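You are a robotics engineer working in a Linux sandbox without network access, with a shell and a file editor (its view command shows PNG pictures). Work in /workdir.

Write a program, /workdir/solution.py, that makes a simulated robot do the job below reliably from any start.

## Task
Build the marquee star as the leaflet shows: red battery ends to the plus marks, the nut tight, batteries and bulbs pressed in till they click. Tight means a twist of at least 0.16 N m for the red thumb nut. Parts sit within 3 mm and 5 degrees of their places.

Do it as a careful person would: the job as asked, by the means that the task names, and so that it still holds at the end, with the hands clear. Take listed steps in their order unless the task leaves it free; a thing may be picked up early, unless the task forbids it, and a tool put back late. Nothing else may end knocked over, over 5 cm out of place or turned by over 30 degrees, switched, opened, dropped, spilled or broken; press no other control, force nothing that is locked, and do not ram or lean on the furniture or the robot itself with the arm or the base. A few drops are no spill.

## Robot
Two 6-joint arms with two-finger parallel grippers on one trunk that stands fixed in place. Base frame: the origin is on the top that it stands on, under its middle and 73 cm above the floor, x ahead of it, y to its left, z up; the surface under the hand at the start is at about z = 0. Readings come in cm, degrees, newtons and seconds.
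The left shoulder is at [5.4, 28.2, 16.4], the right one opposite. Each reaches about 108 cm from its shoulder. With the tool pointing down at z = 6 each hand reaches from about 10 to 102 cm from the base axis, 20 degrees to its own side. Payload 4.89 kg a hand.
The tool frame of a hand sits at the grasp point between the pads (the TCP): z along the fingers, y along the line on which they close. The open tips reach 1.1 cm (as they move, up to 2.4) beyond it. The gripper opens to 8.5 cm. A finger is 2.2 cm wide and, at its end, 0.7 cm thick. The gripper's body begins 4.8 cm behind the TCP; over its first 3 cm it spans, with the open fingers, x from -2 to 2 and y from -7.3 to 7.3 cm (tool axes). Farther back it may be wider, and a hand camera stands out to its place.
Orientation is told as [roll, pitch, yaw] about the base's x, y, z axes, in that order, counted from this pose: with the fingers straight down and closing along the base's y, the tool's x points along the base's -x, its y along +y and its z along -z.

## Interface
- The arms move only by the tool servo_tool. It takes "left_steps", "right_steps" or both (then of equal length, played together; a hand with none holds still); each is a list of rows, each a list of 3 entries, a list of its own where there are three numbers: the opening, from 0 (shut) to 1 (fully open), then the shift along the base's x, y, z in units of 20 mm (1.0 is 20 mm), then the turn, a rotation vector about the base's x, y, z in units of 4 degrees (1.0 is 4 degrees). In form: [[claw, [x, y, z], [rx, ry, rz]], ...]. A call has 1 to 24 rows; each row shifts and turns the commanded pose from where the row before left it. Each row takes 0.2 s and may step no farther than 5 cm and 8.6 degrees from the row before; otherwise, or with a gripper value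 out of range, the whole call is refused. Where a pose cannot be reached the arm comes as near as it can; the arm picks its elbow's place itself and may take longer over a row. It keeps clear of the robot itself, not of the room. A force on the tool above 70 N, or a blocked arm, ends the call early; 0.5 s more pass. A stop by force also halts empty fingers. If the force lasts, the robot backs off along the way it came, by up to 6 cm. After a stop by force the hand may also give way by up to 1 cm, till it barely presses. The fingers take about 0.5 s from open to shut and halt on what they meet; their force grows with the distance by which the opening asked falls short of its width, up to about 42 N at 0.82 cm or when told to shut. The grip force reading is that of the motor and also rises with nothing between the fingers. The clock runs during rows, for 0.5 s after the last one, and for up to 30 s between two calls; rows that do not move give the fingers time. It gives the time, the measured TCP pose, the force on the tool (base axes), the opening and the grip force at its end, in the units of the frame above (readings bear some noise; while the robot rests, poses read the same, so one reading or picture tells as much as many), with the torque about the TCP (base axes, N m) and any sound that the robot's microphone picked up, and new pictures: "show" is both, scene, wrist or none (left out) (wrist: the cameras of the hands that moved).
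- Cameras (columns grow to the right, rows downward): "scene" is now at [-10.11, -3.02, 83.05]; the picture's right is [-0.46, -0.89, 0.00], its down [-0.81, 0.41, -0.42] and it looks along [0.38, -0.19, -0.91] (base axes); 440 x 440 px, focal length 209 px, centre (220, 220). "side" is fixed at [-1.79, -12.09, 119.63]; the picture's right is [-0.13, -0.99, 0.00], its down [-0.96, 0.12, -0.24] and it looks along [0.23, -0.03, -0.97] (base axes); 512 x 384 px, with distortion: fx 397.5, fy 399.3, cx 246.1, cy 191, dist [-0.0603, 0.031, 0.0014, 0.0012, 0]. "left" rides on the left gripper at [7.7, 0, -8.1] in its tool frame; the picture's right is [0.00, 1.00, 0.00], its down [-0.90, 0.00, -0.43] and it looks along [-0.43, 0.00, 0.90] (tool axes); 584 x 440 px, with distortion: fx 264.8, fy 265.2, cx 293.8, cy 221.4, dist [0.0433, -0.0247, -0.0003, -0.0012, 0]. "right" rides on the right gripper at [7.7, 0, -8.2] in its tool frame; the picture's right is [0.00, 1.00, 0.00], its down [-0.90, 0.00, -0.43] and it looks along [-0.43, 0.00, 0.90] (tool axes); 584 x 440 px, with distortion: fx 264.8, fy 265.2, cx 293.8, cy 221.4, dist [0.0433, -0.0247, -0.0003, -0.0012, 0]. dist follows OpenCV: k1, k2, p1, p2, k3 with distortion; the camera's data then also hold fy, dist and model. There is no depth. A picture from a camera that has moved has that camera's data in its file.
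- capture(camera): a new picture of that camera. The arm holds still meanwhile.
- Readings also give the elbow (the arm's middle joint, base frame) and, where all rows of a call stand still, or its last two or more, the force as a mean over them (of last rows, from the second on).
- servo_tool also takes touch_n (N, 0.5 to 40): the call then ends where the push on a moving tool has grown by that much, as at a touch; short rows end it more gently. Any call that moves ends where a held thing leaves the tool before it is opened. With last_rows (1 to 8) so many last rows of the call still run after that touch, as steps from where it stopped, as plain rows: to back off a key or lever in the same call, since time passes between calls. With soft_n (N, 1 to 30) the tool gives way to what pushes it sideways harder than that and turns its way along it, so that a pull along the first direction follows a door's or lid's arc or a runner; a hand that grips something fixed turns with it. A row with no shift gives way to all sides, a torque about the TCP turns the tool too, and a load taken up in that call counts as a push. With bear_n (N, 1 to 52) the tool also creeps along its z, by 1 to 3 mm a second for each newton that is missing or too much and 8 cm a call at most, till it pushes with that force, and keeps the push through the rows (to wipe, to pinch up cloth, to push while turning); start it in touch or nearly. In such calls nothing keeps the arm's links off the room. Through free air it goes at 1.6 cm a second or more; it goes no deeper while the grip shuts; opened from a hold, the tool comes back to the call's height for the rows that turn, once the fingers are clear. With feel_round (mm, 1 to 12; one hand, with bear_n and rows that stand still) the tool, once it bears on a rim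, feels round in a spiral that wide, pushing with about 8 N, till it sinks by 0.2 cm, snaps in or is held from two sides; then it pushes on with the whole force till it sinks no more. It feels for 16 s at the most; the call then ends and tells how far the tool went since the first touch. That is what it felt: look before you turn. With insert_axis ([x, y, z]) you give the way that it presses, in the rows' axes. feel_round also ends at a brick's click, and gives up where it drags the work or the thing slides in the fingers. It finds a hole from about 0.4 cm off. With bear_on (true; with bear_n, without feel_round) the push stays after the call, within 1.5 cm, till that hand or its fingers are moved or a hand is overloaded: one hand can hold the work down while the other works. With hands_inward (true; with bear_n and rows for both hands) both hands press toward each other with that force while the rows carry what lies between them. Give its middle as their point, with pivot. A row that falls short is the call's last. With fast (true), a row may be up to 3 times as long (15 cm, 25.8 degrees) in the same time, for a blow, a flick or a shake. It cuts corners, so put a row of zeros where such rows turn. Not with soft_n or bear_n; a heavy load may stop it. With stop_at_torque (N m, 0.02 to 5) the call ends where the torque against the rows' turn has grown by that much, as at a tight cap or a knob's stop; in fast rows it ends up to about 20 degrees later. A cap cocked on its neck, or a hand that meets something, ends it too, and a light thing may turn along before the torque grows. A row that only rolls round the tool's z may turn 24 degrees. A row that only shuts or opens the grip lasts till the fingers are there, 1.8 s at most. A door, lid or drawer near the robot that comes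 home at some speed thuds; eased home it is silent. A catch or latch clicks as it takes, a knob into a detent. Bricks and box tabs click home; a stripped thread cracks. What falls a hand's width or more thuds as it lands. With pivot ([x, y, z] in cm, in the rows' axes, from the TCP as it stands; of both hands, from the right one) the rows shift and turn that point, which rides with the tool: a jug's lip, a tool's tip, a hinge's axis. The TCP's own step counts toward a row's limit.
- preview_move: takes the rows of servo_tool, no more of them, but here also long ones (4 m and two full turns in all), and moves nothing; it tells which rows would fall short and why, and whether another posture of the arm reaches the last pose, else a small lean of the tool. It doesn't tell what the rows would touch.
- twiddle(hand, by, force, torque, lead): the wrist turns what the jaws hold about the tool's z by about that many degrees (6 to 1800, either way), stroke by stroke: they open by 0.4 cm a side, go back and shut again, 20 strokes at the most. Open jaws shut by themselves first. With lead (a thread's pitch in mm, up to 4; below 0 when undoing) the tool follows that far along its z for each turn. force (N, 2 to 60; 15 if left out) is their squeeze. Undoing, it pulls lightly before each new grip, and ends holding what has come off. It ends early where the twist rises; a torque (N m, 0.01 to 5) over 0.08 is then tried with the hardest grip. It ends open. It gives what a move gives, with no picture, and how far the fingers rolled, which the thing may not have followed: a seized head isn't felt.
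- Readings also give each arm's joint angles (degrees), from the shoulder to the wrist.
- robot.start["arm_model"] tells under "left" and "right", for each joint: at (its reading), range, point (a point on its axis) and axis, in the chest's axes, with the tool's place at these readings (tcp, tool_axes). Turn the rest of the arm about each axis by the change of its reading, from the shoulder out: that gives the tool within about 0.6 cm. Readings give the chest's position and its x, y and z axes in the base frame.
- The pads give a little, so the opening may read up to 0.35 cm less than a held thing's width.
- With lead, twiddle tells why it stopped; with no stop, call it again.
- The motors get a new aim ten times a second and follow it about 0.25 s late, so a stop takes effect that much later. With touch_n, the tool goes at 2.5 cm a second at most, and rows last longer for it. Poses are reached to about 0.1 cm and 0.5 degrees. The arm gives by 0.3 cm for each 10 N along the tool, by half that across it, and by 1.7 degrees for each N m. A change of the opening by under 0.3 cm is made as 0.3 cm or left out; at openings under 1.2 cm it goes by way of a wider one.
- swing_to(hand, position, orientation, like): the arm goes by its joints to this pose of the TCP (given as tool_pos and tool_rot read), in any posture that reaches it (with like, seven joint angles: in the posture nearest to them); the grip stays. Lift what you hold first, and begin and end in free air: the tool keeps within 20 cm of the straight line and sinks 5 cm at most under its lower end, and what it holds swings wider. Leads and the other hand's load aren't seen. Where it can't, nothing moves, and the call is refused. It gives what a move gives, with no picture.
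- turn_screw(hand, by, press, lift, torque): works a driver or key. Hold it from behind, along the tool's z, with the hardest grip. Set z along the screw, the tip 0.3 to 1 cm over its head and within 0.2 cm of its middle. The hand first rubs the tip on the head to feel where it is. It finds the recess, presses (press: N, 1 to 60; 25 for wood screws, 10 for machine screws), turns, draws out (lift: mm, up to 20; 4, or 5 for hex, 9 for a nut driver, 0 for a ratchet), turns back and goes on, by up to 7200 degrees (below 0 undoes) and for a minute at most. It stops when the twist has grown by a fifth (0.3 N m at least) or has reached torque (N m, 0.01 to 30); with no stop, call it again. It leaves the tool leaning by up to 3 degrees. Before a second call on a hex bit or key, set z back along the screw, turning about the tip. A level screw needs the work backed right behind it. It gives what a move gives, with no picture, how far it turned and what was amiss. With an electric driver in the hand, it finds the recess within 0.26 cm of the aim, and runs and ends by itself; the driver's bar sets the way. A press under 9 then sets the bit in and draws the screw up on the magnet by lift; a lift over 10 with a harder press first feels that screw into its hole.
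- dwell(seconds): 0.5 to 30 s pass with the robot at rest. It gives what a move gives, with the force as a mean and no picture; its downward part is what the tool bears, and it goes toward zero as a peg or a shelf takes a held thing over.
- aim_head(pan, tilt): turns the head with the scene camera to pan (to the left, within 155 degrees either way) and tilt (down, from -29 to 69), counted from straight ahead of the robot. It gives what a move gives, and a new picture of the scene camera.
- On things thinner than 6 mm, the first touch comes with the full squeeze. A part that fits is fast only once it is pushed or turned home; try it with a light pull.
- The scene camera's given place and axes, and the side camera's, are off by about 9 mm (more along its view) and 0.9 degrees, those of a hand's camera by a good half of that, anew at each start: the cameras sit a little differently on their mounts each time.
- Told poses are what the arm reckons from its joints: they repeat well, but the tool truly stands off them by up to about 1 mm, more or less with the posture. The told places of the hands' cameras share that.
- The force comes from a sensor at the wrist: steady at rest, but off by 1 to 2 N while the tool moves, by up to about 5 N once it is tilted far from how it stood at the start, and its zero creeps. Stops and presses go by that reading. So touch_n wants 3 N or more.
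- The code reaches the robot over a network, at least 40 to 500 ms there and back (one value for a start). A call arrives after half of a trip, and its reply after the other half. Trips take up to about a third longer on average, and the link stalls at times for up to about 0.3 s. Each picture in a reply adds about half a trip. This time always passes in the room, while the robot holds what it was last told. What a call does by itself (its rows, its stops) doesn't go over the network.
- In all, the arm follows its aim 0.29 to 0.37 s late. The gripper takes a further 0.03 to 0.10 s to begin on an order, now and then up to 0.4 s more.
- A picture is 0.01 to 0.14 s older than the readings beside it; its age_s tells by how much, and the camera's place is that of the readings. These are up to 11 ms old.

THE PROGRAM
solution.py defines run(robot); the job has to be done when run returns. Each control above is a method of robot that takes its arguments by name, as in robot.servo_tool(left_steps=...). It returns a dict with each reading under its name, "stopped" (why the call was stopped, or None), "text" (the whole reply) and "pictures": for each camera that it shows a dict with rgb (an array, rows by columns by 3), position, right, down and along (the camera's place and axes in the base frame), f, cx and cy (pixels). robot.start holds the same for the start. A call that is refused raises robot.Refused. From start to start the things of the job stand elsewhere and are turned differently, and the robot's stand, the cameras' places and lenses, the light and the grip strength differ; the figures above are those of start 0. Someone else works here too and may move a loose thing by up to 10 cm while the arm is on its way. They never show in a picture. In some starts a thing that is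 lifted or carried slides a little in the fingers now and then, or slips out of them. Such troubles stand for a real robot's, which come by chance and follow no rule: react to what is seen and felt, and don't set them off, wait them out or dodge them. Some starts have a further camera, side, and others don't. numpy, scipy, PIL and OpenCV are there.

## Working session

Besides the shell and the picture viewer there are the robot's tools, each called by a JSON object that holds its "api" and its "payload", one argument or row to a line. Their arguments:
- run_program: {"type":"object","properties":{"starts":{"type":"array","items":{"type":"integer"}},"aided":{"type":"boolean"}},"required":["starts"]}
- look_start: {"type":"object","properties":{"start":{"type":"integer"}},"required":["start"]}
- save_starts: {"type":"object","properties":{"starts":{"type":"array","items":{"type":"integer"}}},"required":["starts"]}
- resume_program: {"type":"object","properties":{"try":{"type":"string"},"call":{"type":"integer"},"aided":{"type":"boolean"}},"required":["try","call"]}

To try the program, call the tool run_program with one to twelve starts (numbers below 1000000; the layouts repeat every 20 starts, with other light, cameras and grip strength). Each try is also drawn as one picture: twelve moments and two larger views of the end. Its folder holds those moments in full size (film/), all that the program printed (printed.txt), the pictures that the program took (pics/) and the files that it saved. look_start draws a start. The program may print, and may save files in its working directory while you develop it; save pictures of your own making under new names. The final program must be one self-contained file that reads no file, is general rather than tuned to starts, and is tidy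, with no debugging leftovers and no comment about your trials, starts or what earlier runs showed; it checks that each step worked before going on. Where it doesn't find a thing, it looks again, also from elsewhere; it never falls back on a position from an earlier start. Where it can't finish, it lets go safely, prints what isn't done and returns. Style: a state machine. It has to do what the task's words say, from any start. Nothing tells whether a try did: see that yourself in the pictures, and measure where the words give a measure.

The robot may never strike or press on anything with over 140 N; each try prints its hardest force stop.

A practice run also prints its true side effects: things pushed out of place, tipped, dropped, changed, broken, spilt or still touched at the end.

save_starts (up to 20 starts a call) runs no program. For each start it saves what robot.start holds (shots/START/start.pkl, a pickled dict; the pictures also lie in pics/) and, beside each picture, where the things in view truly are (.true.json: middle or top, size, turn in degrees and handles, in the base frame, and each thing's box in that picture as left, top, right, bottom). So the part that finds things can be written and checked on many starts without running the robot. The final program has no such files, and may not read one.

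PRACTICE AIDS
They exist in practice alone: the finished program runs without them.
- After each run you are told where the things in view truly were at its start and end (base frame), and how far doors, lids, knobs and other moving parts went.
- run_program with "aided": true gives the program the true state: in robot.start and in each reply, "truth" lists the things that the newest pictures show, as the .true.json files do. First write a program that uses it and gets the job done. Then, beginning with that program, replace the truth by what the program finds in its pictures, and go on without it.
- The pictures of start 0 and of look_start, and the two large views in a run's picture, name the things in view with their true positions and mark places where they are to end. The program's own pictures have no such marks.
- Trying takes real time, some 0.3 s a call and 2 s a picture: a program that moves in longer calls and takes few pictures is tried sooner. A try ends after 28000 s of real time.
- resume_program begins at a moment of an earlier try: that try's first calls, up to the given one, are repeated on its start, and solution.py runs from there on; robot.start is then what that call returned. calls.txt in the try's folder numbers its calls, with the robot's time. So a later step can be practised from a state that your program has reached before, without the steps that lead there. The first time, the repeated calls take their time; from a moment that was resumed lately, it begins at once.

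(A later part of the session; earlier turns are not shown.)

{"api": "run_program", "payload": {
  "starts": [41,44,46,50,51,52,53,54,55,56,57,58],
  "aided": true
}}

```text
start 41: the program ran to its end; ended at 1243 s after 523 calls; force stops 0; side effects: none; picture: runs/018_start41/film.png
truly, at the start (base frame, cm): battery keeper middle [25.2, 15.5, 1.9], turned -90.0 degrees; star face middle [30.8, -59.7, 1.8], turned -117.0 degrees; glitter rosette middle [44.3, -3.0, 1.4], turned 54.0 degrees; teal battery middle [22.1, 28.9, 0.7], turned -139.0 degrees; teal battery middle [48.5, 28.6, 0.7], turned -9.0 degrees; red thumb nut middle [53.4, 13.9, 1.6], turned -112.0 degrees; red bulb middle [17.0, 7.2, 0.9], turned -158.0 degrees; red bulb middle [31.5, 28.2, 0.9], turned 155.0 degrees; red bulb middle [50.9, 2.9, 1.8], turned 138.0 degrees; red bulb middle [49.4, 17.6, 1.8], turned 55.0 degrees; red bulb middle [19.2, -2.7, 1.6], turned -150.0 degrees; gold bulb middle [29.6, -2.6, 1.8], turned 157.0 degrees; gold bulb middle [39.9, 23.0, 0.9], turned 118.0 degrees; gold bulb middle [31.7, 22.7, 0.9], turned 103.0 degrees; gold bulb middle [24.9, 2.9, 1.8], turned 75.0 degrees; gold bulb middle [23.4, 20.4, 1.6], turned 69.0 degrees
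truly, at the end (base frame, cm): battery keeper middle [33.2, -21.9, 3.0], turned -92.0 degrees; star face middle [34.4, -21.9, 4.2], turned -91.0 degrees; glitter rosette middle [33.2, -21.9, 5.5], turned 31.0 degrees; teal battery middle [35.3, -22.0, 2.1], turned -92.0 degrees; teal battery middle [31.1, -21.9, 2.1], turned -91.0 degrees; red thumb nut middle [33.2, -21.9, 6.6], turned -167.0 degrees; red bulb middle [28.6, -25.1, 4.0], turned -135.0 degrees; red bulb middle [28.8, -18.6, 4.0], turned 91.0 degrees; red bulb middle [35.1, -16.6, 4.0], turned 74.0 degrees; red bulb middle [34.9, -27.3, 4.0], turned 106.0 degrees; red bulb middle [38.8, -22.0, 4.0], turned 2.0 degrees; gold bulb middle [42.6, -22.1, 4.0], turned 30.0 degrees; gold bulb middle [36.0, -30.9, 4.0], turned 86.0 degrees; gold bulb middle [25.7, -16.3, 4.0], turned 75.0 degrees; gold bulb middle [25.5, -27.3, 4.0], turned -72.0 degrees; gold bulb middle [36.3, -13.0, 4.0], turned 103.0 degrees
The star is built.
real 1542 sim 1243.3 calls 523 left [] 0

start 44: the program ran to its end; ended at 1150 s after 480 calls; force stops 0; side effects: none; picture: runs/018_start44/film.png
truly, at the start (base frame, cm): battery keeper middle [25.2, 15.5, 1.9], turned -90.0 degrees; star face middle [29.3, -59.9, 1.8], turned 129.0 degrees; glitter rosette middle [50.5, 16.6, 1.4], turned -178.0 degrees; teal battery middle [35.6, 26.4, 0.7], turned 12.0 degrees; teal battery middle [12.9, -2.8, 0.7], turned -59.0 degrees; red thumb nut middle [38.5, 21.2, 0.7], turned -24.0 degrees; red bulb middle [47.8, 8.4, 1.8], turned -110.0 degrees; red bulb middle [52.1, 2.2, 1.8], turned -93.0 degrees; red bulb middle [49.2, -2.1, 1.8], turned -130.0 degrees; red bulb middle [18.8, -8.3, 0.9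], turned -131.0 degrees; red bulb middle [28.9, 7.3, 1.8], turned -170.0 degrees; gold bulb middle [44.6, 2.3, 1.8], turned -23.0 degrees; gold bulb middle [52.1, 23.8, 0.9], turned 70.0 degrees; gold bulb middle [23.8, 23.6, 0.9], turned 62.0 degrees; gold bulb middle [52.6, 8.9, 1.8], turned -28.0 degrees; gold bulb middle [43.1, 23.3, 0.9], turned -146.0 degrees
truly, at the end (base frame, cm): battery keeper middle [33.3, -22.0, 3.0], turned -93.0 degrees; star face middle [32.2, -22.7, 4.2], turned 124.0 degrees; glitter rosette middle [33.2, -22.0, 5.5], turned 132.0 degrees; teal battery middle [35.3, -22.1, 2.1], turned -92.0 degrees; teal battery middle [31.1, -22.0, 2.1], turned -93.0 degrees; red thumb nut middle [33.2, -22.0, 6.6], turned -16.0 degrees; red bulb middle [28.8, -18.6, 4.0], turned 61.0 degrees; red bulb middle [34.8, -27.4, 4.0], turned 78.0 degrees; red bulb middle [28.6, -25.2, 4.0], turned 48.0 degrees; red bulb middle [38.8, -22.2, 4.0], turned 61.0 degrees; red bulb middle [35.1, -16.8, 4.0], turned 75.0 degrees; gold bulb middle [25.5, -27.3, 4.0], turned 77.0 degrees; gold bulb middle [42.6, -22.3, 4.0], turned 75.0 degrees; gold bulb middle [25.8, -16.3, 4.0], turned 104.0 degrees; gold bulb middle [35.9, -31.0, 4.0], turned 90.0 degrees; gold bulb middle [36.4, -13.2, 4.0], turned 73.0 degrees
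The star is built.
real 1512 sim 1150.2 calls 480 left [] 0

start 46: the program ran to its end; ended at 1286 s after 522 calls; force stops 0; side effects: none; picture: runs/018_start46/film.png
truly, at the start (base frame, cm): battery keeper middle [25.2, 5.5, 1.9], turned -90.0 degrees; star face middle [24.4, -61.5, 1.8], turned -7.0 degrees; glitter rosette middle [45.4, 19.6, 0.5], turned -154.0 degrees; teal battery middle [29.1, 19.2, 0.7], turned -179.0 degrees; teal battery middle [36.2, -0.6, 1.6], turned 12.0 degrees; red thumb nut middle [41.4, 7.9, 1.6], turned 89.0 degrees; red bulb middle [36.6, 3.9, 1.8], turned 51.0 degrees; red bulb middle [23.7, -15.0, 1.8], turned 151.0 degrees; red bulb middle [45.0, -0.5, 1.8], turned -13.0 degrees; red bulb middle [20.4, 10.9, 1.5], turned 58.0 degrees; red bulb middle [53.2, -4.5, 1.8], turned -163.0 degrees; gold bulb middle [43.8, -11.5, 1.8], turned -61.0 degrees; gold bulb middle [33.8, -5.8, 1.8], turned 88.0 degrees; gold bulb middle [46.2, 13.8, 0.9], turned 88.0 degrees; gold bulb middle [49.5, -7.4, 1.8], turned 19.0 degrees; gold bulb middle [23.2, 10.7, 1.3], turned 162.0 degrees
truly, at the end (base frame, cm): battery keeper middle [33.2, -32.1, 3.0], turned -89.0 degrees; star face middle [33.7, -31.0, 4.2], turned -20.0 degrees; glitter rosette middle [33.1, -32.1, 5.5], turned -162.0 degrees; teal battery middle [35.3, -32.1, 2.1], turned -92.0 degrees; teal battery middle [31.1, -32.0, 2.1], turned -91.0 degrees; red thumb nut middle [33.2, -32.1, 6.6], turned 35.0 degrees; red bulb middle [38.8, -32.2, 4.0], turned 90.0 degrees; red bulb middle [28.6, -35.2, 4.0], turned 60.0 degrees; red bulb middle [28.8, -28.7, 4.0], turned 89.0 degrees; red bulb middle [35.1, -26.8, 4.0], turned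 76.0 degrees; red bulb middle [34.8, -37.4, 4.0], turned 76.0 degrees; gold bulb middle [25.5, -37.4, 4.0], turned 78.0 degrees; gold bulb middle [42.6, -32.3, 4.0], turned -30.0 degrees; gold bulb middle [35.9, -41.1, 4.0], turned 105.0 degrees; gold bulb middle [25.8, -26.4, 4.0], turned 44.0 degrees; gold bulb middle [36.4, -23.2, 4.0], turned 15.0 degrees
The star is built.
real 1732 sim 1285.5 calls 522 left [] 0

start 50: the program ran to its end; ended at 1344 s after 514 calls; force stops 0; side effects: none; picture: runs/018_start50/film.png
truly, at the start (base frame, cm): battery keeper middle [25.2, 15.5, 1.9], turned -90.0 degrees; star face middle [25.2, -56.9, 1.8], turned -176.0 degrees; glitter rosette middle [36.4, 24.9, 0.5], turned -112.0 degrees; teal battery middle [21.7, -5.0, 1.6], turned 6.0 degrees; teal battery middle [29.0, -5.7, 1.6], turned 154.0 degrees; red thumb nut middle [30.0, 22.4, 0.7], turned -160.0 degrees; red bulb middle [36.0, 15.1, 1.8], turned -150.0 degrees; red bulb middle [44.5, 23.0, 0.9], turned 68.0 degrees; red bulb middle [54.0, 7.0, 1.8], turned 81.0 degrees; red bulb middle [24.5, 26.0, 0.9], turned 77.0 degrees; red bulb middle [37.3, 4.3, 1.8], turned 162.0 degrees; gold bulb middle [28.1, 7.9, 1.8], turned 152.0 degrees; gold bulb middle [46.1, -3.4, 1.8], turned 16.0 degrees; gold bulb middle [38.2, 8.6, 1.8], turned -103.0 degrees; gold bulb middle [32.5, 13.6, 1.8], turned -37.0 degrees; gold bulb middle [52.6, 13.5, 1.8], turned -58.0 degrees
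truly, at the end (base frame, cm): battery keeper middle [33.3, -21.9, 3.0], turned -90.0 degrees; star face middle [33.6, -23.0, 4.2], turned -162.0 degrees; glitter rosette middle [33.2, -21.8, 5.5], turned -163.0 degrees; teal battery middle [35.4, -21.9, 2.1], turned -90.0 degrees; teal battery middle [31.2, -21.9, 2.1], turned -91.0 degrees; red thumb nut middle [33.3, -21.9, 6.6], turned 133.0 degrees; red bulb middle [35.0, -16.6, 4.0], turned 105.0 degrees; red bulb middle [28.7, -25.2, 4.0], turned 33.0 degrees; red bulb middle [38.9, -21.9, 4.0], turned 45.0 degrees; red bulb middle [35.0, -27.2, 4.0], turned 75.0 degrees; red bulb middle [28.7, -18.6, 4.0], turned 36.0 degrees; gold bulb middle [25.7, -16.3, 4.0], turned 102.0 degrees; gold bulb middle [25.6, -27.4, 4.0], turned 61.0 degrees; gold bulb middle [42.7, -21.9, 4.0], turned 103.0 degrees; gold bulb middle [36.2, -13.0, 4.0], turned 75.0 degrees; gold bulb middle [36.1, -30.8, 4.0], turned 138.0 degrees
The star is built.
real 1665 sim 1344.2 calls 514 left [] 0

start 51: the program ran to its end; ended at 1541 s after 589 calls; force stops 0; side effects: none; picture: runs/018_start51/film.png
truly, at the start (base frame, cm): battery keeper middle [25.2, 15.5, 1.9], turned -90.0 degrees; star face middle [29.1, -56.3, 1.8], turned 114.0 degrees; glitter rosette middle [41.5, 28.5, 0.5], turned 168.0 degrees; teal battery middle [19.9, 2.7, 1.6], turned 64.0 degrees; teal battery middle [27.0, 0.1, 1.6], turned 72.0 degrees; red thumb nut middle [30.6, 20.9, 0.9], turned 102.0 degrees; red bulb middle [37.6, 22.1, 0.9], turned 47.0 degrees; red bulb middle [47.7, 16.5, 1.8], turned -154.0 degrees; red bulb middle [42.8, 13.4, 1.8], turned -47.0 degrees; red bulb middle [48.7, -0.2, 1.8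], turned -112.0 degrees; red bulb middle [33.1, 10.1, 1.8], turned 3.0 degrees; gold bulb middle [29.0, 26.4, 0.9], turned 84.0 degrees; gold bulb middle [22.4, 20.7, 1.3], turned 127.0 degrees; gold bulb middle [44.1, 7.1, 1.8], turned -79.0 degrees; gold bulb middle [43.9, 1.7, 1.8], turned -122.0 degrees; gold bulb middle [32.6, 15.7, 1.8], turned 152.0 degrees
truly, at the end (base frame, cm): battery keeper middle [33.1, -22.0, 3.0], turned -90.0 degrees; star face middle [32.1, -22.8, 4.2], turned 126.0 degrees; glitter rosette middle [33.2, -22.1, 5.5], turned 108.0 degrees; teal battery middle [31.0, -22.0, 2.1], turned -90.0 degrees; teal battery middle [35.2, -22.0, 2.1], turned -90.0 degrees; red thumb nut middle [33.1, -22.0, 6.6], turned 71.0 degrees; red bulb middle [38.7, -22.0, 4.0], turned 91.0 degrees; red bulb middle [28.6, -18.8, 4.0], turned 59.0 degrees; red bulb middle [34.9, -27.4, 4.0], turned 107.0 degrees; red bulb middle [28.6, -25.3, 4.0], turned 32.0 degrees; red bulb middle [34.8, -16.7, 4.0], turned 45.0 degrees; gold bulb middle [25.5, -16.5, 4.0], turned 75.0 degrees; gold bulb middle [36.0, -13.1, 4.0], turned 75.0 degrees; gold bulb middle [36.1, -31.0, 4.0], turned 44.0 degrees; gold bulb middle [25.5, -27.6, 4.0], turned 43.0 degrees; gold bulb middle [42.5, -22.0, 4.0], turned 30.0 degrees
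first battery: the battery is not in its place
first battery: the battery is not in its place
The star is built.
real 1965 sim 1540.6 calls 589 left [] 0

start 52: the program ran to its end; ended at 1299 s after 577 calls; force stops 0; side effects: none; picture: runs/018_start52/film.png
truly, at the start (base frame, cm): battery keeper middle [25.2, 15.5, 1.9], turned -90.0 degrees; star face middle [32.2, -54.5, 1.8], turned 8.0 degrees; glitter rosette middle [43.4, 11.5, 1.4], turned -54.0 degrees; teal battery middle [41.7, 2.4, 1.6], turned -100.0 degrees; teal battery middle [28.0, 10.3, 1.6], turned 25.0 degrees; red thumb nut middle [30.6, 26.3, 0.7], turned 31.0 degrees; red bulb middle [18.6, 14.0, 0.9], turned -153.0 degrees; red bulb middle [47.4, -0.6, 1.8], turned 110.0 degrees; red bulb middle [42.3, -3.5, 1.8], turned 157.0 degrees; red bulb middle [47.9, 22.6, 0.9], turned -66.0 degrees; red bulb middle [14.6, 5.2, 0.9], turned -101.0 degrees; gold bulb middle [53.3, 2.8, 1.8], turned 126.0 degrees; gold bulb middle [51.7, 16.8, 1.8], turned 100.0 degrees; gold bulb middle [32.9, 18.5, 1.8], turned -142.0 degrees; gold bulb middle [22.4, 23.2, 0.9], turned -47.0 degrees; gold bulb middle [48.3, 4.7, 1.8], turned -90.0 degrees
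truly, at the end (base frame, cm): battery keeper middle [33.4, -21.9, 3.0], turned -92.0 degrees; star face middle [33.7, -20.7, 4.2], turned -18.0 degrees; glitter rosette middle [33.4, -21.9, 5.5], turned -86.0 degrees; teal battery middle [31.3, -21.9, 2.1], turned -90.0 degrees; teal battery middle [35.5, -21.9, 2.1], turned -90.0 degrees; red thumb nut middle [33.4, -21.9, 6.6], turned -69.0 degrees; red bulb middle [35.1, -16.6, 4.0], turned 49.0 degrees; red bulb middle [35.1, -27.2, 4.0], turned 108.0 degrees; red bulb middle [28.8, -25.2, 4.0], turned 31.0 degrees; red bulb middle [39.0, -21.9, 4.0], turned 62.0 degrees; red bulb middle [28.8, -18.6, 4.0], turned -59.0 degrees; gold bulb middle [42.8, -21.9, 4.0], turned 31.0 degrees; gold bulb middle [36.2, -30.9, 4.0], turned 78.0 degrees; gold bulb middle [36.3, -13.0, 4.0], turned 135.0 degrees; gold bulb middle [25.8, -16.4, 4.0], turned 107.0 degrees; gold bulb middle [25.7, -27.4, 4.0], turned 33.0 degrees
The star is built.
real 1635 sim 1298.8 calls 577 left [] 0

start 53: the program ran to its end; ended at 914 s after 361 calls; force stops 0; side effects: none; picture: runs/018_start53/film.png
truly, at the start (base frame, cm): battery keeper middle [25.2, 15.5, 1.9], turned -90.0 degrees; star face middle [31.9, -55.0, 1.8], turned -54.0 degrees; glitter rosette middle [34.2, 11.1, 1.4], turned 91.0 degrees; teal battery middle [18.7, -3.2, 1.3], turned -1.0 degrees; teal battery middle [47.8, -4.4, 1.6], turned -170.0 degrees; red thumb nut middle [48.1, 1.0, 1.6], turned -163.0 degrees; red bulb middle [22.8, 9.7, 1.8], turned 147.0 degrees; red bulb middle [45.6, 21.3, 0.9], turned 99.0 degrees; red bulb middle [33.9, -0.9, 1.8], turned 169.0 degrees; red bulb middle [52.7, 15.3, 1.8],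 turned 93.0 degrees; red bulb middle [26.7, -2.5, 1.8], turned 110.0 degrees; gold bulb middle [18.7, 5.3, 0.9], turned 170.0 degrees; gold bulb middle [40.7, 12.4, 1.8], turned -137.0 degrees; gold bulb middle [43.5, 8.1, 1.8], turned -146.0 degrees; gold bulb middle [29.4, 20.8, 1.3], turned 133.0 degrees; gold bulb middle [23.4, 20.5, 1.3], turned 92.0 degrees
truly, at the end (base frame, cm): battery keeper middle [33.2, -21.9, 3.0], turned -92.0 degrees; star face middle [34.4, -22.0, 4.2], turned -92.0 degrees; glitter rosette middle [33.2, -22.0, 5.5], turned 49.0 degrees; teal battery middle [35.3, -22.1, 2.1], turned -93.0 degrees; teal battery middle [31.1, -21.9, 2.1], turned -92.0 degrees; red thumb nut middle [33.2, -22.0, 6.6], turned 153.0 degrees; red bulb middle [22.8, 9.7, 1.8], turned 148.0 degrees; red bulb middle [45.6, 21.3, 0.9], turned 99.0 degrees; red bulb middle [33.8, -1.0, 1.8], turned 170.0 degrees; red bulb middle [52.7, 15.3, 1.8], turned 93.0 degrees; red bulb middle [26.7, -2.5, 1.8], turned 111.0 degrees; gold bulb middle [18.7, 5.3, 0.9], turned 168.0 degrees; gold bulb middle [40.7, 12.4, 1.8], turned -137.0 degrees; gold bulb middle [43.5, 8.1, 1.8], turned -147.0 degrees; gold bulb middle [29.6, 20.7, 1.3], turned 119.0 degrees; gold bulb middle [23.2, 20.6, 1.3], turned 152.0 degrees
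thumb nut: the fingers found no nut in its place
thumb nut: no nut was found
Not done: thumb nut, red bulb 1, red bulb 2, red bulb 3, red bulb 4, red bulb 5, gold bulb 1, gold bulb 2, gold bulb 3, gold bulb 4, gold bulb 5
real 1269 sim 913.8 calls 361 left ['thumb nut'] 11

start 54: the program ran to its end; ended at 1218 s after 498 calls; force stops 0; side effects: none; picture: runs/018_start54/film.png
truly, at the start (base frame, cm): battery keeper middle [25.2, 15.5, 1.9], turned -90.0 degrees; star face middle [28.8, -56.8, 1.8], turned -18.0 degrees; glitter rosette middle [44.7, -4.1, 1.4], turned -83.0 degrees; teal battery middle [23.7, -0.1, 1.6], turned -88.0 degrees; teal battery middle [42.6, 2.8, 1.6], turned 18.0 degrees; red thumb nut middle [41.7, 12.7, 1.6], turned 169.0 degrees; red bulb middle [18.6, 9.4, 0.9], turned -165.0 degrees; red bulb middle [27.8, 1.4, 1.8], turned 51.0 degrees; red bulb middle [29.7, 10.4, 1.8], turned 107.0 degrees; red bulb middle [22.5, 26.9, 0.9], turned 154.0 degrees; red bulb middle [52.5, 13.2, 1.8], turned 95.0 degrees; gold bulb middle [31.9, 22.1, 0.9], turned 173.0 degrees; gold bulb middle [38.0, -1.1, 1.8], turned 100.0 degrees; gold bulb middle [40.9, 24.3, 0.9], turned -81.0 degrees; gold bulb middle [26.8, 6.9, 1.8], turned 90.0 degrees; gold bulb middle [18.0, 23.9, 0.9], turned 154.0 degrees
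truly, at the end (base frame, cm): battery keeper middle [33.1, -22.1, 3.0], turned -92.0 degrees; star face middle [33.5, -20.9, 4.2], turned -20.0 degrees; glitter rosette middle [33.2, -22.1, 5.5], turned -103.0 degrees; teal battery middle [35.3, -22.1, 2.1], turned -92.0 degrees; teal battery middle [31.1, -22.0, 2.1], turned -91.0 degrees; red thumb nut middle [33.2, -22.1, 6.6], turned 104.0 degrees; red bulb middle [35.0, -16.8, 4.0], turned 44.0 degrees; red bulb middle [28.5, -25.2, 4.0], turned 59.0 degrees; red bulb middle [38.7, -22.2, 4.0], turned 91.0 degrees; red bulb middle [28.7, -18.6, 4.0], turned 90.0 degrees; red bulb middle [34.7, -27.4, 4.0], turned 73.0 degrees; gold bulb middle [35.8, -31.1, 4.0], turned 74.0 degrees; gold bulb middle [42.5, -22.3, 4.0], turned 0.0 degrees; gold bulb middle [25.7, -16.3, 4.0], turned 74.0 degrees; gold bulb middle [36.3, -13.2, 4.0], turned 76.0 degrees; gold bulb middle [25.4, -27.4, 4.0], turned 76.0 degrees
The star is built.
real 1569 sim 1217.5 calls 498 left [] 0

start 55: the program ran to its end; ended at 821 s after 340 calls; force stops 0; side effects: none; picture: runs/018_start55/film.png
truly, at the start (base frame, cm): battery keeper middle [25.2, 15.5, 1.9], turned -90.0 degrees; star face middle [27.9, -50.8, 1.8], turned -89.0 degrees; glitter rosette middle [45.5, -2.6, 1.4], turned -178.0 degrees; teal battery middle [26.8, 8.0, 1.6], turned -103.0 degrees; teal battery middle [41.5, 25.3, 0.7], turned 67.0 degrees; red thumb nut middle [52.4, 12.4, 1.6], turned 158.0 degrees; red bulb middle [42.4, 14.7, 1.8], turned -19.0 degrees; red bulb middle [28.5, 20.7, 1.3], turned 103.0 degrees; red bulb middle [53.1, 3.3, 1.8], turned 143.0 degrees; red bulb middle [33.7, 6.5, 1.8], turned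 -57.0 degrees; red bulb middle [46.7, 7.2, 1.8], turned -40.0 degrees; gold bulb middle [19.2, 2.5, 1.3], turned -128.0 degrees; gold bulb middle [53.6, 22.0, 0.9], turned 54.0 degrees; gold bulb middle [19.4, 19.3, 1.7], turned -146.0 degrees; gold bulb middle [19.6, 23.4, 0.9], turned 140.0 degrees; gold bulb middle [34.8, 18.8, 1.8], turned 49.0 degrees
truly, at the end (base frame, cm): battery keeper middle [33.1, -21.9, 3.0], turned -90.0 degrees; star face middle [34.3, -21.9, 4.2], turned -90.0 degrees; glitter rosette middle [33.1, -21.8, 5.5], turned 161.0 degrees; teal battery middle [31.0, -21.8, 2.1], turned -90.0 degrees; teal battery middle [35.2, -21.8, 2.1], turned -89.0 degrees; red thumb nut middle [52.4, 12.4, 1.6], turned 158.0 degrees; red bulb middle [42.4, 14.7, 1.8], turned -20.0 degrees; red bulb middle [28.4, 20.7, 1.3], turned 155.0 degrees; red bulb middle [53.1, 3.3, 1.8], turned 144.0 degrees; red bulb middle [33.7, 6.5, 1.8], turned -57.0 degrees; red bulb middle [46.7, 7.2, 1.8], turned -41.0 degrees; gold bulb middle [19.2, 2.5, 1.3], turned -128.0 degrees; gold bulb middle [53.6, 22.0, 0.9], turned 54.0 degrees; gold bulb middle [19.4, 19.3, 1.7], turned -145.0 degrees; gold bulb middle [19.6, 23.4, 0.9], turned 140.0 degrees; gold bulb middle [34.8, 18.8, 1.8], turned 48.0 degrees
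rosette: the rosette is not in its place
rosette: no rosette was found
Not done: rosette, thumb nut, red bulb 1, red bulb 2, red bulb 3, red bulb 4, red bulb 5, gold bulb 1, gold bulb 2, gold bulb 3, gold bulb 4, gold bulb 5
real 997 sim 821.2 calls 340 left ['rosette'] 12

start 56: the program ran to its end; ended at 1111 s after 482 calls; force stops 0; side effects: none; picture: runs/018_start56/film.png
truly, at the start (base frame, cm): battery keeper middle [25.2, 5.5, 1.9], turned -90.0 degrees; star face middle [30.0, -65.3, 1.8], turned -114.0 degrees; glitter rosette middle [43.4, 1.5, 1.4], turned 14.0 degrees; teal battery middle [21.2, -8.2, 1.6], turned -12.0 degrees; teal battery middle [20.7, 1.5, 1.6], turned -166.0 degrees; red thumb nut middle [29.2, 19.8, 0.7], turned -135.0 degrees; red bulb middle [39.3, -10.5, 1.8], turned 152.0 degrees; red bulb middle [17.9, 13.1, 0.9], turned 111.0 degrees; red bulb middle [42.9, 7.8, 1.8], turned 129.0 degrees; red bulb middle [32.6, 14.5, 0.9], turned 157.0 degrees; red bulb middle [44.9, 14.5, 0.9], turned 171.0 degrees; gold bulb middle [36.2, -17.1, 1.8], turned -137.0 degrees; gold bulb middle [49.2, -2.5, 1.8], turned 95.0 degrees; gold bulb middle [21.4, -3.8, 1.8], turned 49.0 degrees; gold bulb middle [53.6, 6.9, 1.8], turned 58.0 degrees; gold bulb middle [27.4, 1.9, 1.8], turned -45.0 degrees
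truly, at the end (base frame, cm): battery keeper middle [33.2, -32.0, 3.0], turned -89.0 degrees; star face middle [34.5, -31.9, 4.2], turned -89.0 degrees; glitter rosette middle [33.2, -31.9, 5.5], turned -15.0 degrees; teal battery middle [31.2, -32.0, 2.1], turned -89.0 degrees; teal battery middle [35.4, -31.9, 2.1], turned -89.0 degrees; red thumb nut middle [33.3, -32.0, 6.6], turned 147.0 degrees; red bulb middle [28.8, -35.4, 4.0], turned 52.0 degrees; red bulb middle [28.7, -28.8, 4.0], turned 64.0 degrees; red bulb middle [35.1, -37.2, 4.0], turned 108.0 degrees; red bulb middle [38.9, -31.8, 4.0], turned 94.0 degrees; red bulb middle [34.9, -26.6, 4.0], turned 95.0 degrees; gold bulb middle [25.5, -26.6, 4.0], turned 171.0 degrees; gold bulb middle [42.7, -31.7, 4.0], turned 0.0 degrees; gold bulb middle [25.8, -37.7, 4.0], turned 110.0 degrees; gold bulb middle [36.0, -22.9, 4.0], turned -154.0 degrees; gold bulb middle [36.4, -40.8, 4.0], turned 80.0 degrees
The star is built.
real 1530 sim 1111.3 calls 482 left [] 0

start 57: the program ran to its end; ended at 1318 s after 532 calls; force stops 0; side effects: none; picture: runs/018_start57/film.png
truly, at the start (base frame, cm): battery keeper middle [25.2, 15.5, 1.9], turned -90.0 degrees; star face middle [34.1, -59.8, 1.8], turned -61.0 degrees; glitter rosette middle [47.6, 3.0, 1.4], turned -140.0 degrees; teal battery middle [25.6, 9.7, 1.6], turned -9.0 degrees; teal battery middle [22.2, 19.8, 1.6], turned 0.0 degrees; red thumb nut middle [48.0, 28.8, 0.7], turned 132.0 degrees; red bulb middle [44.7, -3.8, 1.8], turned 91.0 degrees; red bulb middle [28.8, 21.7, 0.9], turned 49.0 degrees; red bulb middle [15.5, -1.5, 0.9], turned -111.0 degrees; red bulb middle [51.2, 15.1, 1.8], turned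 44.0 degrees; red bulb middle [18.4, 6.7, 0.9], turned 169.0 degrees; gold bulb middle [45.2, 9.8, 1.8], turned 18.0 degrees; gold bulb middle [37.4, 25.6, 0.9], turned 62.0 degrees; gold bulb middle [43.5, 26.1, 0.9], turned 72.0 degrees; gold bulb middle [31.9, 4.5, 1.8], turned 157.0 degrees; gold bulb middle [26.5, 26.3, 0.9], turned 141.0 degrees
truly, at the end (base frame, cm): battery keeper middle [33.2, -21.9, 3.0], turned -90.0 degrees; star face middle [34.5, -22.0, 4.2], turned -91.0 degrees; glitter rosette middle [33.3, -21.9, 5.5], turned -174.0 degrees; teal battery middle [31.2, -21.9, 2.1], turned -92.0 degrees; teal battery middle [35.4, -22.0, 2.1], turned -92.0 degrees; red thumb nut middle [33.3, -22.0, 6.6], turned 59.0 degrees; red bulb middle [28.8, -18.6, 4.0], turned 61.0 degrees; red bulb middle [35.1, -16.7, 4.0], turned 105.0 degrees; red bulb middle [28.7, -25.1, 4.0], turned -144.0 degrees; red bulb middle [34.9, -27.3, 4.0], turned 92.0 degrees; red bulb middle [38.9, -22.1, 4.0], turned 151.0 degrees; gold bulb middle [25.5, -27.3, 4.0], turned 73.0 degrees; gold bulb middle [35.9, -31.0, 4.0], turned 104.0 degrees; gold bulb middle [25.8, -16.2, 4.0], turned 104.0 degrees; gold bulb middle [36.4, -13.1, 4.0], turned 72.0 degrees; gold bulb middle [42.7, -22.2, 4.0], turned 45.0 degrees
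The star is built.
real 1621 sim 1318.2 calls 532 left [] 0

start 58: the program ran to its end; ended at 33 s after 17 calls; force stops 0; side effects: none; picture: runs/018_start58/film.png
truly, at the start (base frame, cm): battery keeper middle [25.2, 10.5, 1.9], turned -90.0 degrees; star face middle [27.2, -58.1, 1.8], turned 15.0 degrees; glitter rosette middle [44.1, -9.4, 1.4], turned -99.0 degrees; teal battery middle [19.9, 14.7, 1.6], turned -98.0 degrees; teal battery middle [42.5, 4.3, 1.6], turned 20.0 degrees; red thumb nut middle [18.9, -4.3, 1.0], turned -71.0 degrees; red bulb middle [36.2, 4.7, 1.8], turned -80.0 degrees; red bulb middle [29.9, 20.5, 0.9], turned 51.0 degrees; red bulb middle [51.1, -1.8, 1.8], turned 170.0 degrees; red bulb middle [33.7, -0.6, 1.8], turned -41.0 degrees; red bulb middle [27.5, -8.0, 1.8], turned -124.0 degrees; gold bulb middle [52.4, 3.7, 1.8], turned 48.0 degrees; gold bulb middle [31.0, 16.1, 1.2], turned 59.0 degrees; gold bulb middle [29.3, -3.1, 1.8], turned -136.0 degrees; gold bulb middle [39.0, 19.6, 0.9], turned 9.0 degrees; gold bulb middle [48.0, -0.1, 1.8], turned -19.0 degrees
truly, at the end (base frame, cm): battery keeper middle [25.2, 10.5, 1.9], turned -90.0 degrees; star face middle [27.2, -58.1, 1.8], turned 15.0 degrees; glitter rosette middle [44.1, -9.4, 1.4], turned -99.0 degrees; teal battery middle [19.9, 14.7, 1.6], turned -98.0 degrees; teal battery middle [42.5, 4.3, 1.6], turned 20.0 degrees; red thumb nut middle [18.9, -4.3, 1.0], turned -71.0 degrees; red bulb middle [36.2, 4.7, 1.8], turned -80.0 degrees; red bulb middle [29.9, 20.5, 0.9], turned 51.0 degrees; red bulb middle [51.1, -1.8, 1.8], turned 170.0 degrees; red bulb middle [33.7, -0.6, 1.8], turned -41.0 degrees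; red bulb middle [27.5, -8.0, 1.8], turned -124.0 degrees; gold bulb middle [52.4, 3.7, 1.8], turned 48.0 degrees; gold bulb middle [31.0, 16.1, 1.2], turned 59.0 degrees; gold bulb middle [29.3, -3.1, 1.8], turned -136.0 degrees; gold bulb middle [39.0, 19.6, 0.9], turned 9.0 degrees; gold bulb middle [48.0, -0.1, 1.8], turned -19.0 degrees
start: too few sockets of the tray were seen
Not done: first battery, second battery, keeper, star face, rosette, thumb nut, red bulb 1, red bulb 2, red bulb 3, red bulb 4, red bulb 5, gold bulb 1, gold bulb 2, gold bulb 3, gold bulb 4, gold bul
real 27 sim 33.1 calls 17 left ['first battery'] 16
```

```bash
cd /workdir; grep -A42 "== thumb nut:take" runs/018_start53/log.txt | cut -c1-260 | head -48; echo; grep -h "CHECK nut top" runs/01[78]*/log.txt | tr '\n' ' '
```

```text
== thumb nut:take [169 366.3]
    [173 375.9] {'touch_n': 4.0} [48.09, 0.91, 3.73] F [0.0, -0.2, 0.9] w 4.0 
    [174 377.0] servo_t [48.09, 0.91, 3.73] F [-0.3, -0.7, 1.0] w 2.49 
== thumb nut:fit [175 379.1]
  inhand [177] [ 0.02 -0.07  2.19] [-0.  0. -1.] moved [ 0.02 -0.07  0.08] 0.0 s 0.63 lean,yaw 0.0 -60.0 true [33.1, -22.0, 9.1] err [ 0.02 -0.07 -0.03] tilt 0 yaw 168.0 z [8.4, 9.7]
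  TRACK 9 [-0.04  0.04  0.01] 0.82 [0.02 0.08 0.12] -0.05
    [179 387.4] {'touch_n': 4.0} [33.29, -21.97, 9.77] F [0.4, 0.3, 0.7] w 2.49 stopped in row 8 (left hand): touch
    [180 394.3] {'bear_n': 8, 'feel_round': 4} [33.09, -22.21, 9.35] F [0.8, -0.2, 0.7] w 2.49 the left tool went since the first touch: [-0.18, -0.2, -0.38] | stopped in row 1 (left hand): it sank and bears again, or is held from two sides; the commanded pose
    [181 395.2] {'touch_n': 9.0} [33.09, -22.21, 9.35] F [0.7, -0.2, 0.5] w 2.49 
    [182 459.4] twiddle [33.18, -22.1, 8.99] F [0.1, 0.0, 0.4] w 3.76 fingers rolled: 1050.0 | strokes: 7
    [183 520.0] twiddle [33.17, -22.09, 8.75] F [-0.3, 0.1, 0.6] w 3.76 fingers rolled: 900.0 | strokes: 6
    [184 553.9] twiddle [33.21, -22.1, 8.77] F [0.1, 0.1, 0.5] w 3.72 fingers rolled: 208.0 | strokes: 4 | stopped: the twist at the wrist rose to the torque asked for
    [185 555.0] servo_t [33.2, -22.09, 8.78] F [0.1, 0.8, 1.1] w 2.31 
  probe0 [185] [ 33.2  -22.09   8.78] [  0.3   0.2 -90.4] F [0.1 0.8 1.1] M [ 0.03 -0.05 -0.02] w 2.31 36.7
    [186 557.5] {'stop_at_torque': 0.17} [33.21, -22.11, 8.78] F [1.0, 0.0, 0.8] w 2.31 stopped in row 6 (left hand): the torque grew by the amount asked; the commanded pose is now the measured one
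  probe1 [186] [ 33.21 -22.11   8.78] [  0.3   0.2 -92.4] F [1.  0.  0.8] M [-0.09  0.05  0.07] w 2.31 36.6
    [187 558.7] servo_t [33.2, -22.11, 8.77] F [0.1, 0.1, 0.3] w 3.32 
== thumb nut:secure [188 560.8]
== thumb nut:check [188 560.8]
    [191 566.2] {'touch_n': 4.0} [33.22, -21.99, 9.62] F [0.1, 0.3, 2.8] w 0.0 
thumb nut: the fingers found no nut in its place
== thumb nut:recover [191 566.2]
    [192 567.8] servo_t [33.26, -22.0, 9.66] F [0.7, 0.4, 4.1] w 0.77 
== thumb nut:locate [193 569.3]
== thumb nut:search [193 569.3]
PARTS ['gol', 'gol', 'gol', 'gol', 'gol', 'nut', 'red', 'red', 'red', 'red', 'red']
== thumb nut:locate [199 578.3]
== thumb nut:search [202 591.1]
PARTS ['gol', 'gol', 'gol', 'gol', 'gol', 'red', 'red', 'red', 'red', 'red']
== thumb nut:locate [224 624.4]
== thumb nut:search [224 624.4]
    [231] no: left hand would fall short: row 3, 4, 5, 6, 7, 8, 9 (row 3: joint 3 at its end (1 is at the shoulder); short b
    [232] no: left hand would fall short: row 21, 22, 23, 24 (row 21: joint 3 at its end (1 is at the shoulder); short by 5.
    [233] no: left hand would fall short: row 3, 4, 5, 6, 7, 8 (row 3: joint 3 at its end (1 is at the shoulder); short by 3
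    [234] no: left hand would fall short: row 21, 22, 23, 24 (row 21: joint 3 at its end (1 is at the shoulder); short by 7.
    [235] no: left hand would fall short: row 3, 4, 5, 6, 7, 8, 9 (row 3: joint 3 at its end (1 is at the shoulder); short b
    [236] no: left hand would fall short: row 22, 23, 24 (row 22: joint 3 at its end (1 is at the shoulder); short by 4.1 cm
    [237] no: left hand would fall short: row 3, 4, 5, 6, 7, 8, 9, 10, 11 (row 3: joint 3 at its end (1 is at the shoulder);
    [238] no: left hand would fall short: row 20, 21, 22, 23, 24 (row 20: joint 3 at its end (1 is at the shoulder); short b
    [239] no: left hand would fall short: row 9, 11 (row 9: joint 3 at its end (1 is at the shoulder); short by 1.0 cm and 2
    [240] no: left hand would fall short: row 23, 24 (row 23: joint 3 at its end (1 is at the shoulder); short by 1.5 cm and
PARTS ['gol', 'gol', 'gol', 'gol', 'gol', 'red', 'red', 'red', 'red', 'red']
== thumb nut:locate [250 681.1]

CHECK nut top -0.0961548068978626 CHECK nut top -0.11317260184973854 CHECK nut top -0.18406959950249302 CHECK nut top -0.18317385123454777 CHECK nut top -0.13139977994628715 CHECK nut top -0.10337164442461777 CHECK nut top -0.0943957711733816 CHECK nut top -0.14924063541291943 CHECK nut top -0.08564555239815341 CHECK nut top -0.15454255834445974 CHECK nut top -0.10283585742547352 CHECK nut top -0.13926893247777983 CHECK nut top -0.1779966787788574 
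```

```bash
cd /workdir; grep -A26 "== rosette:take" runs/018_start55/log.txt | cut -c1-220 | head -30; echo; grep "CHECK rosette" runs/01[478]*/log.txt | cut -c1-120; echo; cat runs/018_start58/log.txt | cut -c1-200; ls runs/018_start58/pics
```

```text
== rosette:take [149 397.1]
    [153 406.5] {'touch_n': 4.0} [45.46, -2.63, 3.22] F [0.3, 0.5, 0.7] w 5.62 
    [154 408.9] servo_t [45.46, -2.64, 3.24] F [0.4, 0.2, 0.9] w 4.21 
== rosette:fit [155 411.4]
  inhand [157] [-0.13 -0.02  1.94] [ 0. -0. -1.] moved [-0.13 -0.02  0.02] 0.0 s 0.4 lean,yaw 0.0 -60.0 true [33.0, -22.2, 8.9] err [ 0.04 -0.12 -0.03] tilt 0 yaw 162.0 z [8.5, 9.4]
  TRACK 8 [0.02 0.03 0.01] 0.4 [-0.05 -0.2   0.03] 0.78
    [159 422.2] {'touch_n': 4.0} [33.1, -22.04, 7.88] F [1.0, 0.6, 0.0] w 4.21 stopped in row 14 (left hand): touch
    [160 433.0] {'bear_n': 8, 'feel_round': 4} [33.12, -21.72, 7.25] F [0.5, 1.6, 4.2] w 4.21 the left tool went since the first touch: [0.03, 0.29, -0.1] | stopped in row 1 (left hand): it sank and bears again, or is he
    [161 434.3] {'touch_n': 9.0} [33.08, -21.8, 7.49] F [0.1, -0.4, -0.2] w 4.21 
    [162 436.2] servo_t [33.09, -21.8, 7.49] F [0.3, 0.0, 0.1] w 4.68 
== rosette:secure [163 438.8]
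== rosette:check [163 438.8]
  TRACK 20 [-0.03  0.27 -0.73] 0.41 [-0.08  0.06  0.03] 0.05
CHECK rosette [0.1  0.06 5.03] [0. 0. 1.] 0.25940797
rosette: the rosette is not in its place
== rosette:recover [166 443.7]
    [167 445.7] servo_t [32.07, -29.49, 15.09] F [1.5, 0.1, 0.1] w 4.76 
  TRACK 20 [-0.01 -0.02 -0.01] 0.66 [-0.09  0.05  0.03] 0.04
CHECK rosette [ 0.09 -0.07  5.19] [0. 0. 1.] 0.26413405
== rosette:locate [171 452.9]
== rosette:search [171 452.9]
PARTS ['gol', 'gol', 'gol', 'gol', 'gol', 'nut', 'red', 'red', 'red', 'red', 'red', 'ros']
== rosette:locate [177 464.4]
== rosette:search [180 476.2]
PARTS ['gol', 'gol', 'gol', 'gol', 'gol', 'nut', 'red', 'red', 'red', 'red', 'red']
== rosette:locate [202 517.4]
== rosette:search [202 517.4]

runs/014_start0/log.txt:CHECK rosette [0.03 0.   5.42] [-0.15  0.1   0.98] 0.42542505
runs/014_start1/log.txt:CHECK rosette [0.09 0.06 5.41] [ 0.04 -0.05  1.  ] 0.5180243
runs/014_start2/log.txt:CHECK rosette [-0.01 -0.08  5.13] [-0.09  0.02  1.  ] 0.37552255
runs/014_start2/log.txt:CHECK rosette [ 0.11 -0.08  5.92] [ 0.07 -0.44  0.9 ] 0.36561543
runs/014_start4/log.txt:CHECK rosette [ 0.02 -0.11  5.31] [-0.05  0.06  1.  ] 0.5622625
runs/014_start5/log.txt:CHECK rosette [ 0.18 -0.17  5.5 ] [ 0.07 -0.14  0.99] 0.5395739
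runs/014_start9/log.txt:CHECK rosette [-0.05 -0.06  5.55] [-0.09 -0.18  0.98] 0.5655074
runs/017_start22/log.txt:CHECK rosette [ 0.06 -0.05  5.04] [0. 0. 1.] 0.45218852
runs/017_start23/log.txt:CHECK rosette [-0.15  0.01  5.28] [0. 0. 1.] 0.5028073
runs/017_start27/log.txt:CHECK rosette [ 0.08 -0.1   5.46] [0. 0. 1.] 0.45812333
runs/017_start28/log.txt:CHECK rosette [-0.08  0.07  5.14] [0. 0. 1.] 0.4027487
runs/018_start41/log.txt:CHECK rosette [0.05 0.07 5.23] [0. 0. 1.] 0.4777388
runs/018_start44/log.txt:CHECK rosette [-0.03  0.12  5.24] [0. 0. 1.] 0.42483646
runs/018_start46/log.txt:CHECK rosette [-0.19  0.03  5.32] [0. 0. 1.] 0.5535388
runs/018_start50/log.txt:CHECK rosette [ 0.15 -0.11  5.31] [0. 0. 1.] 0.42522562
runs/018_start51/log.txt:CHECK rosette [ 0.14 -0.12  5.45] [0. 0. 1.] 0.5860386
runs/018_start52/log.txt:CHECK rosette [ 0.04 -0.03  5.45] [0. 0. 1.] 0.487356
runs/018_start53/log.txt:CHECK rosette [ 0.17 -0.03  5.37] [0. 0. 1.] 0.32971993
runs/018_start54/log.txt:CHECK rosette [ 0.14 -0.1   5.46] [0. 0. 1.] 0.6369763
runs/018_start55/log.txt:CHECK rosette [0.1  0.06 5.03] [0. 0. 1.] 0.25940797
runs/018_start55/log.txt:CHECK rosette [ 0.09 -0.07  5.19] [0. 0. 1.] 0.26413405
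runs/018_start56/log.txt:CHECK rosette [ 0.07 -0.06  5.26] [0. 0. 1.] 0.48593354
runs/018_start57/log.txt:CHECK rosette [0.02 0.16 5.4 ] [0. 0. 1.] 0.36894113

== :find_tray [0 0]
    [5] no: left hand would fall short: row 12, 13, 14, 15 (row 12: joint 3 at its end (1 is at the shoulder); short by 2.
    [6] no: left hand would fall short: row 22, 23, 24 (row 22: joint 3 at its end (1 is at the shoulder); short by 5.0 cm
    [7] no: left hand would fall short: row 19 (row 19: the arm would meet the robot's body; short by 0.8 cm and 4.0 degre
    [8] no: left hand would fall short: row 23, 24 (row 23: the arm would meet the robot's body; short by 0.7 cm and 0.0 d
    [9] no: left hand would fall short: row 8, 9, 10, 11 (row 8: joint 3 at its end (1 is at the shoulder); short by 1.5 c
    [10] no: left hand would fall short: row 21, 22, 23, 24 (row 21: joint 3 at its end (1 is at the shoulder); short by 2.
start: too few sockets of the tray were seen
== :finish [15 24.5]
Not done: first battery, second battery, keeper, star face, rosette, thumb nut, red bulb 1, red bulb 2, red bulb 3, red bulb 4, red bulb 5, gold bulb 1, gold bulb 2, gold bulb 3, gold bulb 4, gold bul
000_left.json
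000_left.png
000_right.json
000_right.png
000_scene.json
000_scene.png
000_side.json
000_side.png
005_left.json
005_left.png
016_left.json
016_left.png
018_left.json
018_left.png
```

```bash
cd /workdir; python - <<'E'
import cv2,numpy as np
ims=[cv2.imread(f'runs/018_start58/pics/{n}_left.png') for n in('005','016','018')]
cv2.imwrite('view/a.png',np.hstack(ims))
E
grep -A62 "== first battery:take" runs/018_start51/log.txt | cut -c1-190 | head -64
```

```text
== first battery:take [33 79.2]
    [37 87.3] {'touch_n': 4.0} [27.6, 1.85, 3.7] F [0.2, -1.5, 0.5] w 1.8 
    [38 88.7] servo_t [27.61, 1.85, 3.71] F [0.3, -1.3, 0.6] w 1.35 
== first battery:fit [39 91.0]
  inhand [42] [ 1.47 -0.06  2.54] [-0.97  0.02 -0.25] moved [-0.2  -0.06  0.11] 2.9 s 0.59 lean,yaw 12.0 -90.0 true [31.1, -22.1, 9.1] err [-0.06 -0.07 -0.06] tilt 11 yaw -90.0 z [8.3, 10.0]
  TRACK 8 [-0.01  0.01 -0.05] 0.68 [-0.01  0.01  0.  ] -0.05
    [44 106.3] {'touch_n': 3.0} [31.08, -24.01, 5.47] F [0.3, 0.7, -0.1] w 1.35 
    [45 107.9] {'touch_n': 3.0} [31.1, -23.98, 5.05] F [0.9, -0.1, 0.0] w 1.35 stopped in row 3 (left hand): touch
    [46 109.7] servo_t [31.1, -23.98, 5.05] F [0.7, 0.0, 0.3] w 1.77 
== first battery:secure [47 112.0]
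    [50 119.8] {'touch_n': 4.0} [31.16, -22.0, 5.89] F [0.4, -1.6, 1.1] w 0.0 stopped in row 10 (left hand): touch
    [51 121.5] {'bear_n': 12} [31.15, -22.02, 5.82] F [-1.5, 2.1, 12.0] w 0.0 
    [52 123.3] {'bear_n': 19} [31.16, -22.03, 5.81] F [-2.5, 4.3, 18.2] w 0.0 
    [53 127.2] {'bear_n': 6} [31.14, -22.0, 5.81] F [-0.1, 0.0, 7.8] w 0.0 
    [54 129.0] {'bear_n': 25} [31.15, -22.01, 5.79] F [-2.8, 5.0, 25.0] w 0.0 
    [55 130.8] {'bear_n': 31} [31.17, -22.02, 5.78] F [-3.8, 6.4, 29.8] w 0.0 
    [56 132.5] {'bear_n': 38} [31.17, -22.03, 5.77] F [-2.2, 7.4, 36.7] w 0.0 
== first battery:check [57 134.7]
first battery: the battery is not in its place
== first battery:recover [57 134.7]
    [58 136.0] servo_t [31.17, -22.02, 8.13] F [0.4, -0.4, -0.1] w 0.81 
  TRACK 19 [ 0.08  0.1  -0.06] 0.54 [0.08 0.11 0.  ] -0.1
CHECK first battery [-2.05  0.03  2.72] [-0.03 -0.99 -0.11] 0.66190034
== first battery:secure [62 142.6]
    [65 148.6] {'touch_n': 4.0} [31.12, -21.89, 5.84] F [0.2, -0.9, 1.5] w 0.0 stopped in row 10 (left hand): touch
    [66 150.4] {'bear_n': 12} [31.12, -21.89, 5.83] F [-1.4, 2.3, 11.8] w 0.0 
    [67 152.1] {'bear_n': 19} [31.13, -21.9, 5.82] F [-2.6, 5.1, 20.9] w 0.0 
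    [68 155.9] {'bear_n': 6} [31.16, -21.95, 5.82] F [1.2, -4.2, 4.5] w 0.0 
    [69 157.7] {'bear_n': 25} [31.17, -21.95, 5.8] F [-1.6, 1.4, 23.9] w 0.0 
    [70 159.4] {'bear_n': 31} [31.18, -21.95, 5.79] F [-2.9, 3.1, 30.7] w 0.0 
    [71 161.2] {'bear_n': 38} [31.19, -21.96, 5.78] F [-4.4, 5.6, 39.5] w 0.0 
== first battery:check [72 163.3]
first battery: the battery is not in its place
== first battery:recover [72 163.3]
    [73 164.6] servo_t [31.13, -21.84, 8.02] F [0.2, -0.8, 0.1] w 0.81 
== first battery:locate [74 166.6]
== first battery:search [74 166.6]
PARTS ['bat', 'bat', 'gol', 'gol', 'gol', 'gol', 'gol', 'kee', 'nut', 'red', 'red', 'red', 'red', 'red', 'ros']
== first battery:locate [80 176.4]
  part [ 31.11 -21.89   2.7 ] [-0.03 -0.99 -0.14] 0.67 true [31.2, -21.9, 2.6] err [-0.09  0.01  0.1 ] tilt 16 yaw -92.0 z [1.3, 3.9]
== first battery:take [83 186.7]
    [87 196.2] {'touch_n': 4.0} [31.19, -19.98, 5.16] F [0.4, -0.8, 1.1] w 1.8 stopped in row 13 (left hand): touch
    [88 197.6] servo_t [31.19, -19.97, 5.17] F [0.3, -0.6, 1.0] w 1.35 
== first battery:lay_aside [89 199.9]
    [93 213.4] {'touch_n': 3.0} [48.26, 27.53, 3.12] F [0.0, -0.4, 0.9] w 1.35 
    [94 214.7] {'touch_n': 3.0} [48.28, 27.56, 3.03] F [-0.1, -0.5, 0.6] w 1.35 stopped in row 2 (left hand): touch
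    [95 216.1] servo_t [48.18, 27.57, 3.08] F [0.3, -0.8, 1.2] w 2.16 
== first battery:locate [96 218.2]
  part [19.79  2.46  1.64] [0.43 0.9  0.03] 0.72 true [19.9, 2.6, 1.6] err [-0.11 -0.14  0.04] tilt 12 yaw 64.0 z [0.7, 2.4]
== first battery:take [99 225.5]
    [104 239.3] {'touch_n': 4.0} [19.75, 2.38, 3.61] F [-0.1, -0.2, 0.8] w 2.97 
    [105 241.1] servo_t [19.75, 2.38, 3.61] F [0.1, -0.3, 0.7] w 1.35 
== first battery:lay_aside [106 243.4]
    [110 259.5] {'touch_n': 3.0} [52.15, 9.78, 4.06] F [0.2, -0.3, 0.3] w 1.35 
    [111 261.1] {'touch_n': 3.0} [52.17, 9.77, 3.66] F [0.3, -0.3, 0.7] w 1.35 stopped in row 2 (left hand): touch
    [112 262.4] servo_t [52.17, 9.78, 3.66] F [0.3, -0.8, 0.4] w 2.13 
== first battery:locate [113 264.4]
  part [52.14  9.67  1.67] [ 0.76 -0.65  0.02] 0.74 true [52.3, 9.7, 1.6] err [-0.16 -0.03  0.07] tilt 11 yaw -40.0 z [0.8, 2.4]
== first battery:take [117 274.4]
    [121 282.8] {'touch_n': 4.0} [53.79, 8.26, 3.72] F [0.2, 0.1, -0.2] w 2.73 
    [122 284.4] servo_t [53.78, 8.26, 3.71] F [0.0, -0.1, -0.2] w 1.35 
== first battery:fit [123 286.7]
  inhand [125] [ 1.65 -0.06  2.6 ] [-0.97 -0.   -0.25] moved [-0.01 -0.06  0.16] 2.3 s 0.61 lean,yaw 12.0 -90.0 true [31.3, -21.9, 9.2] err [-0.13 -0.05 -0.18] tilt 11 yaw -91.0 z [8.3, 10.0
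  TRACK 7 [-0.08 -0.17  0.15] 0.38 [ 0.   -0.06  0.  ] 0.05
```

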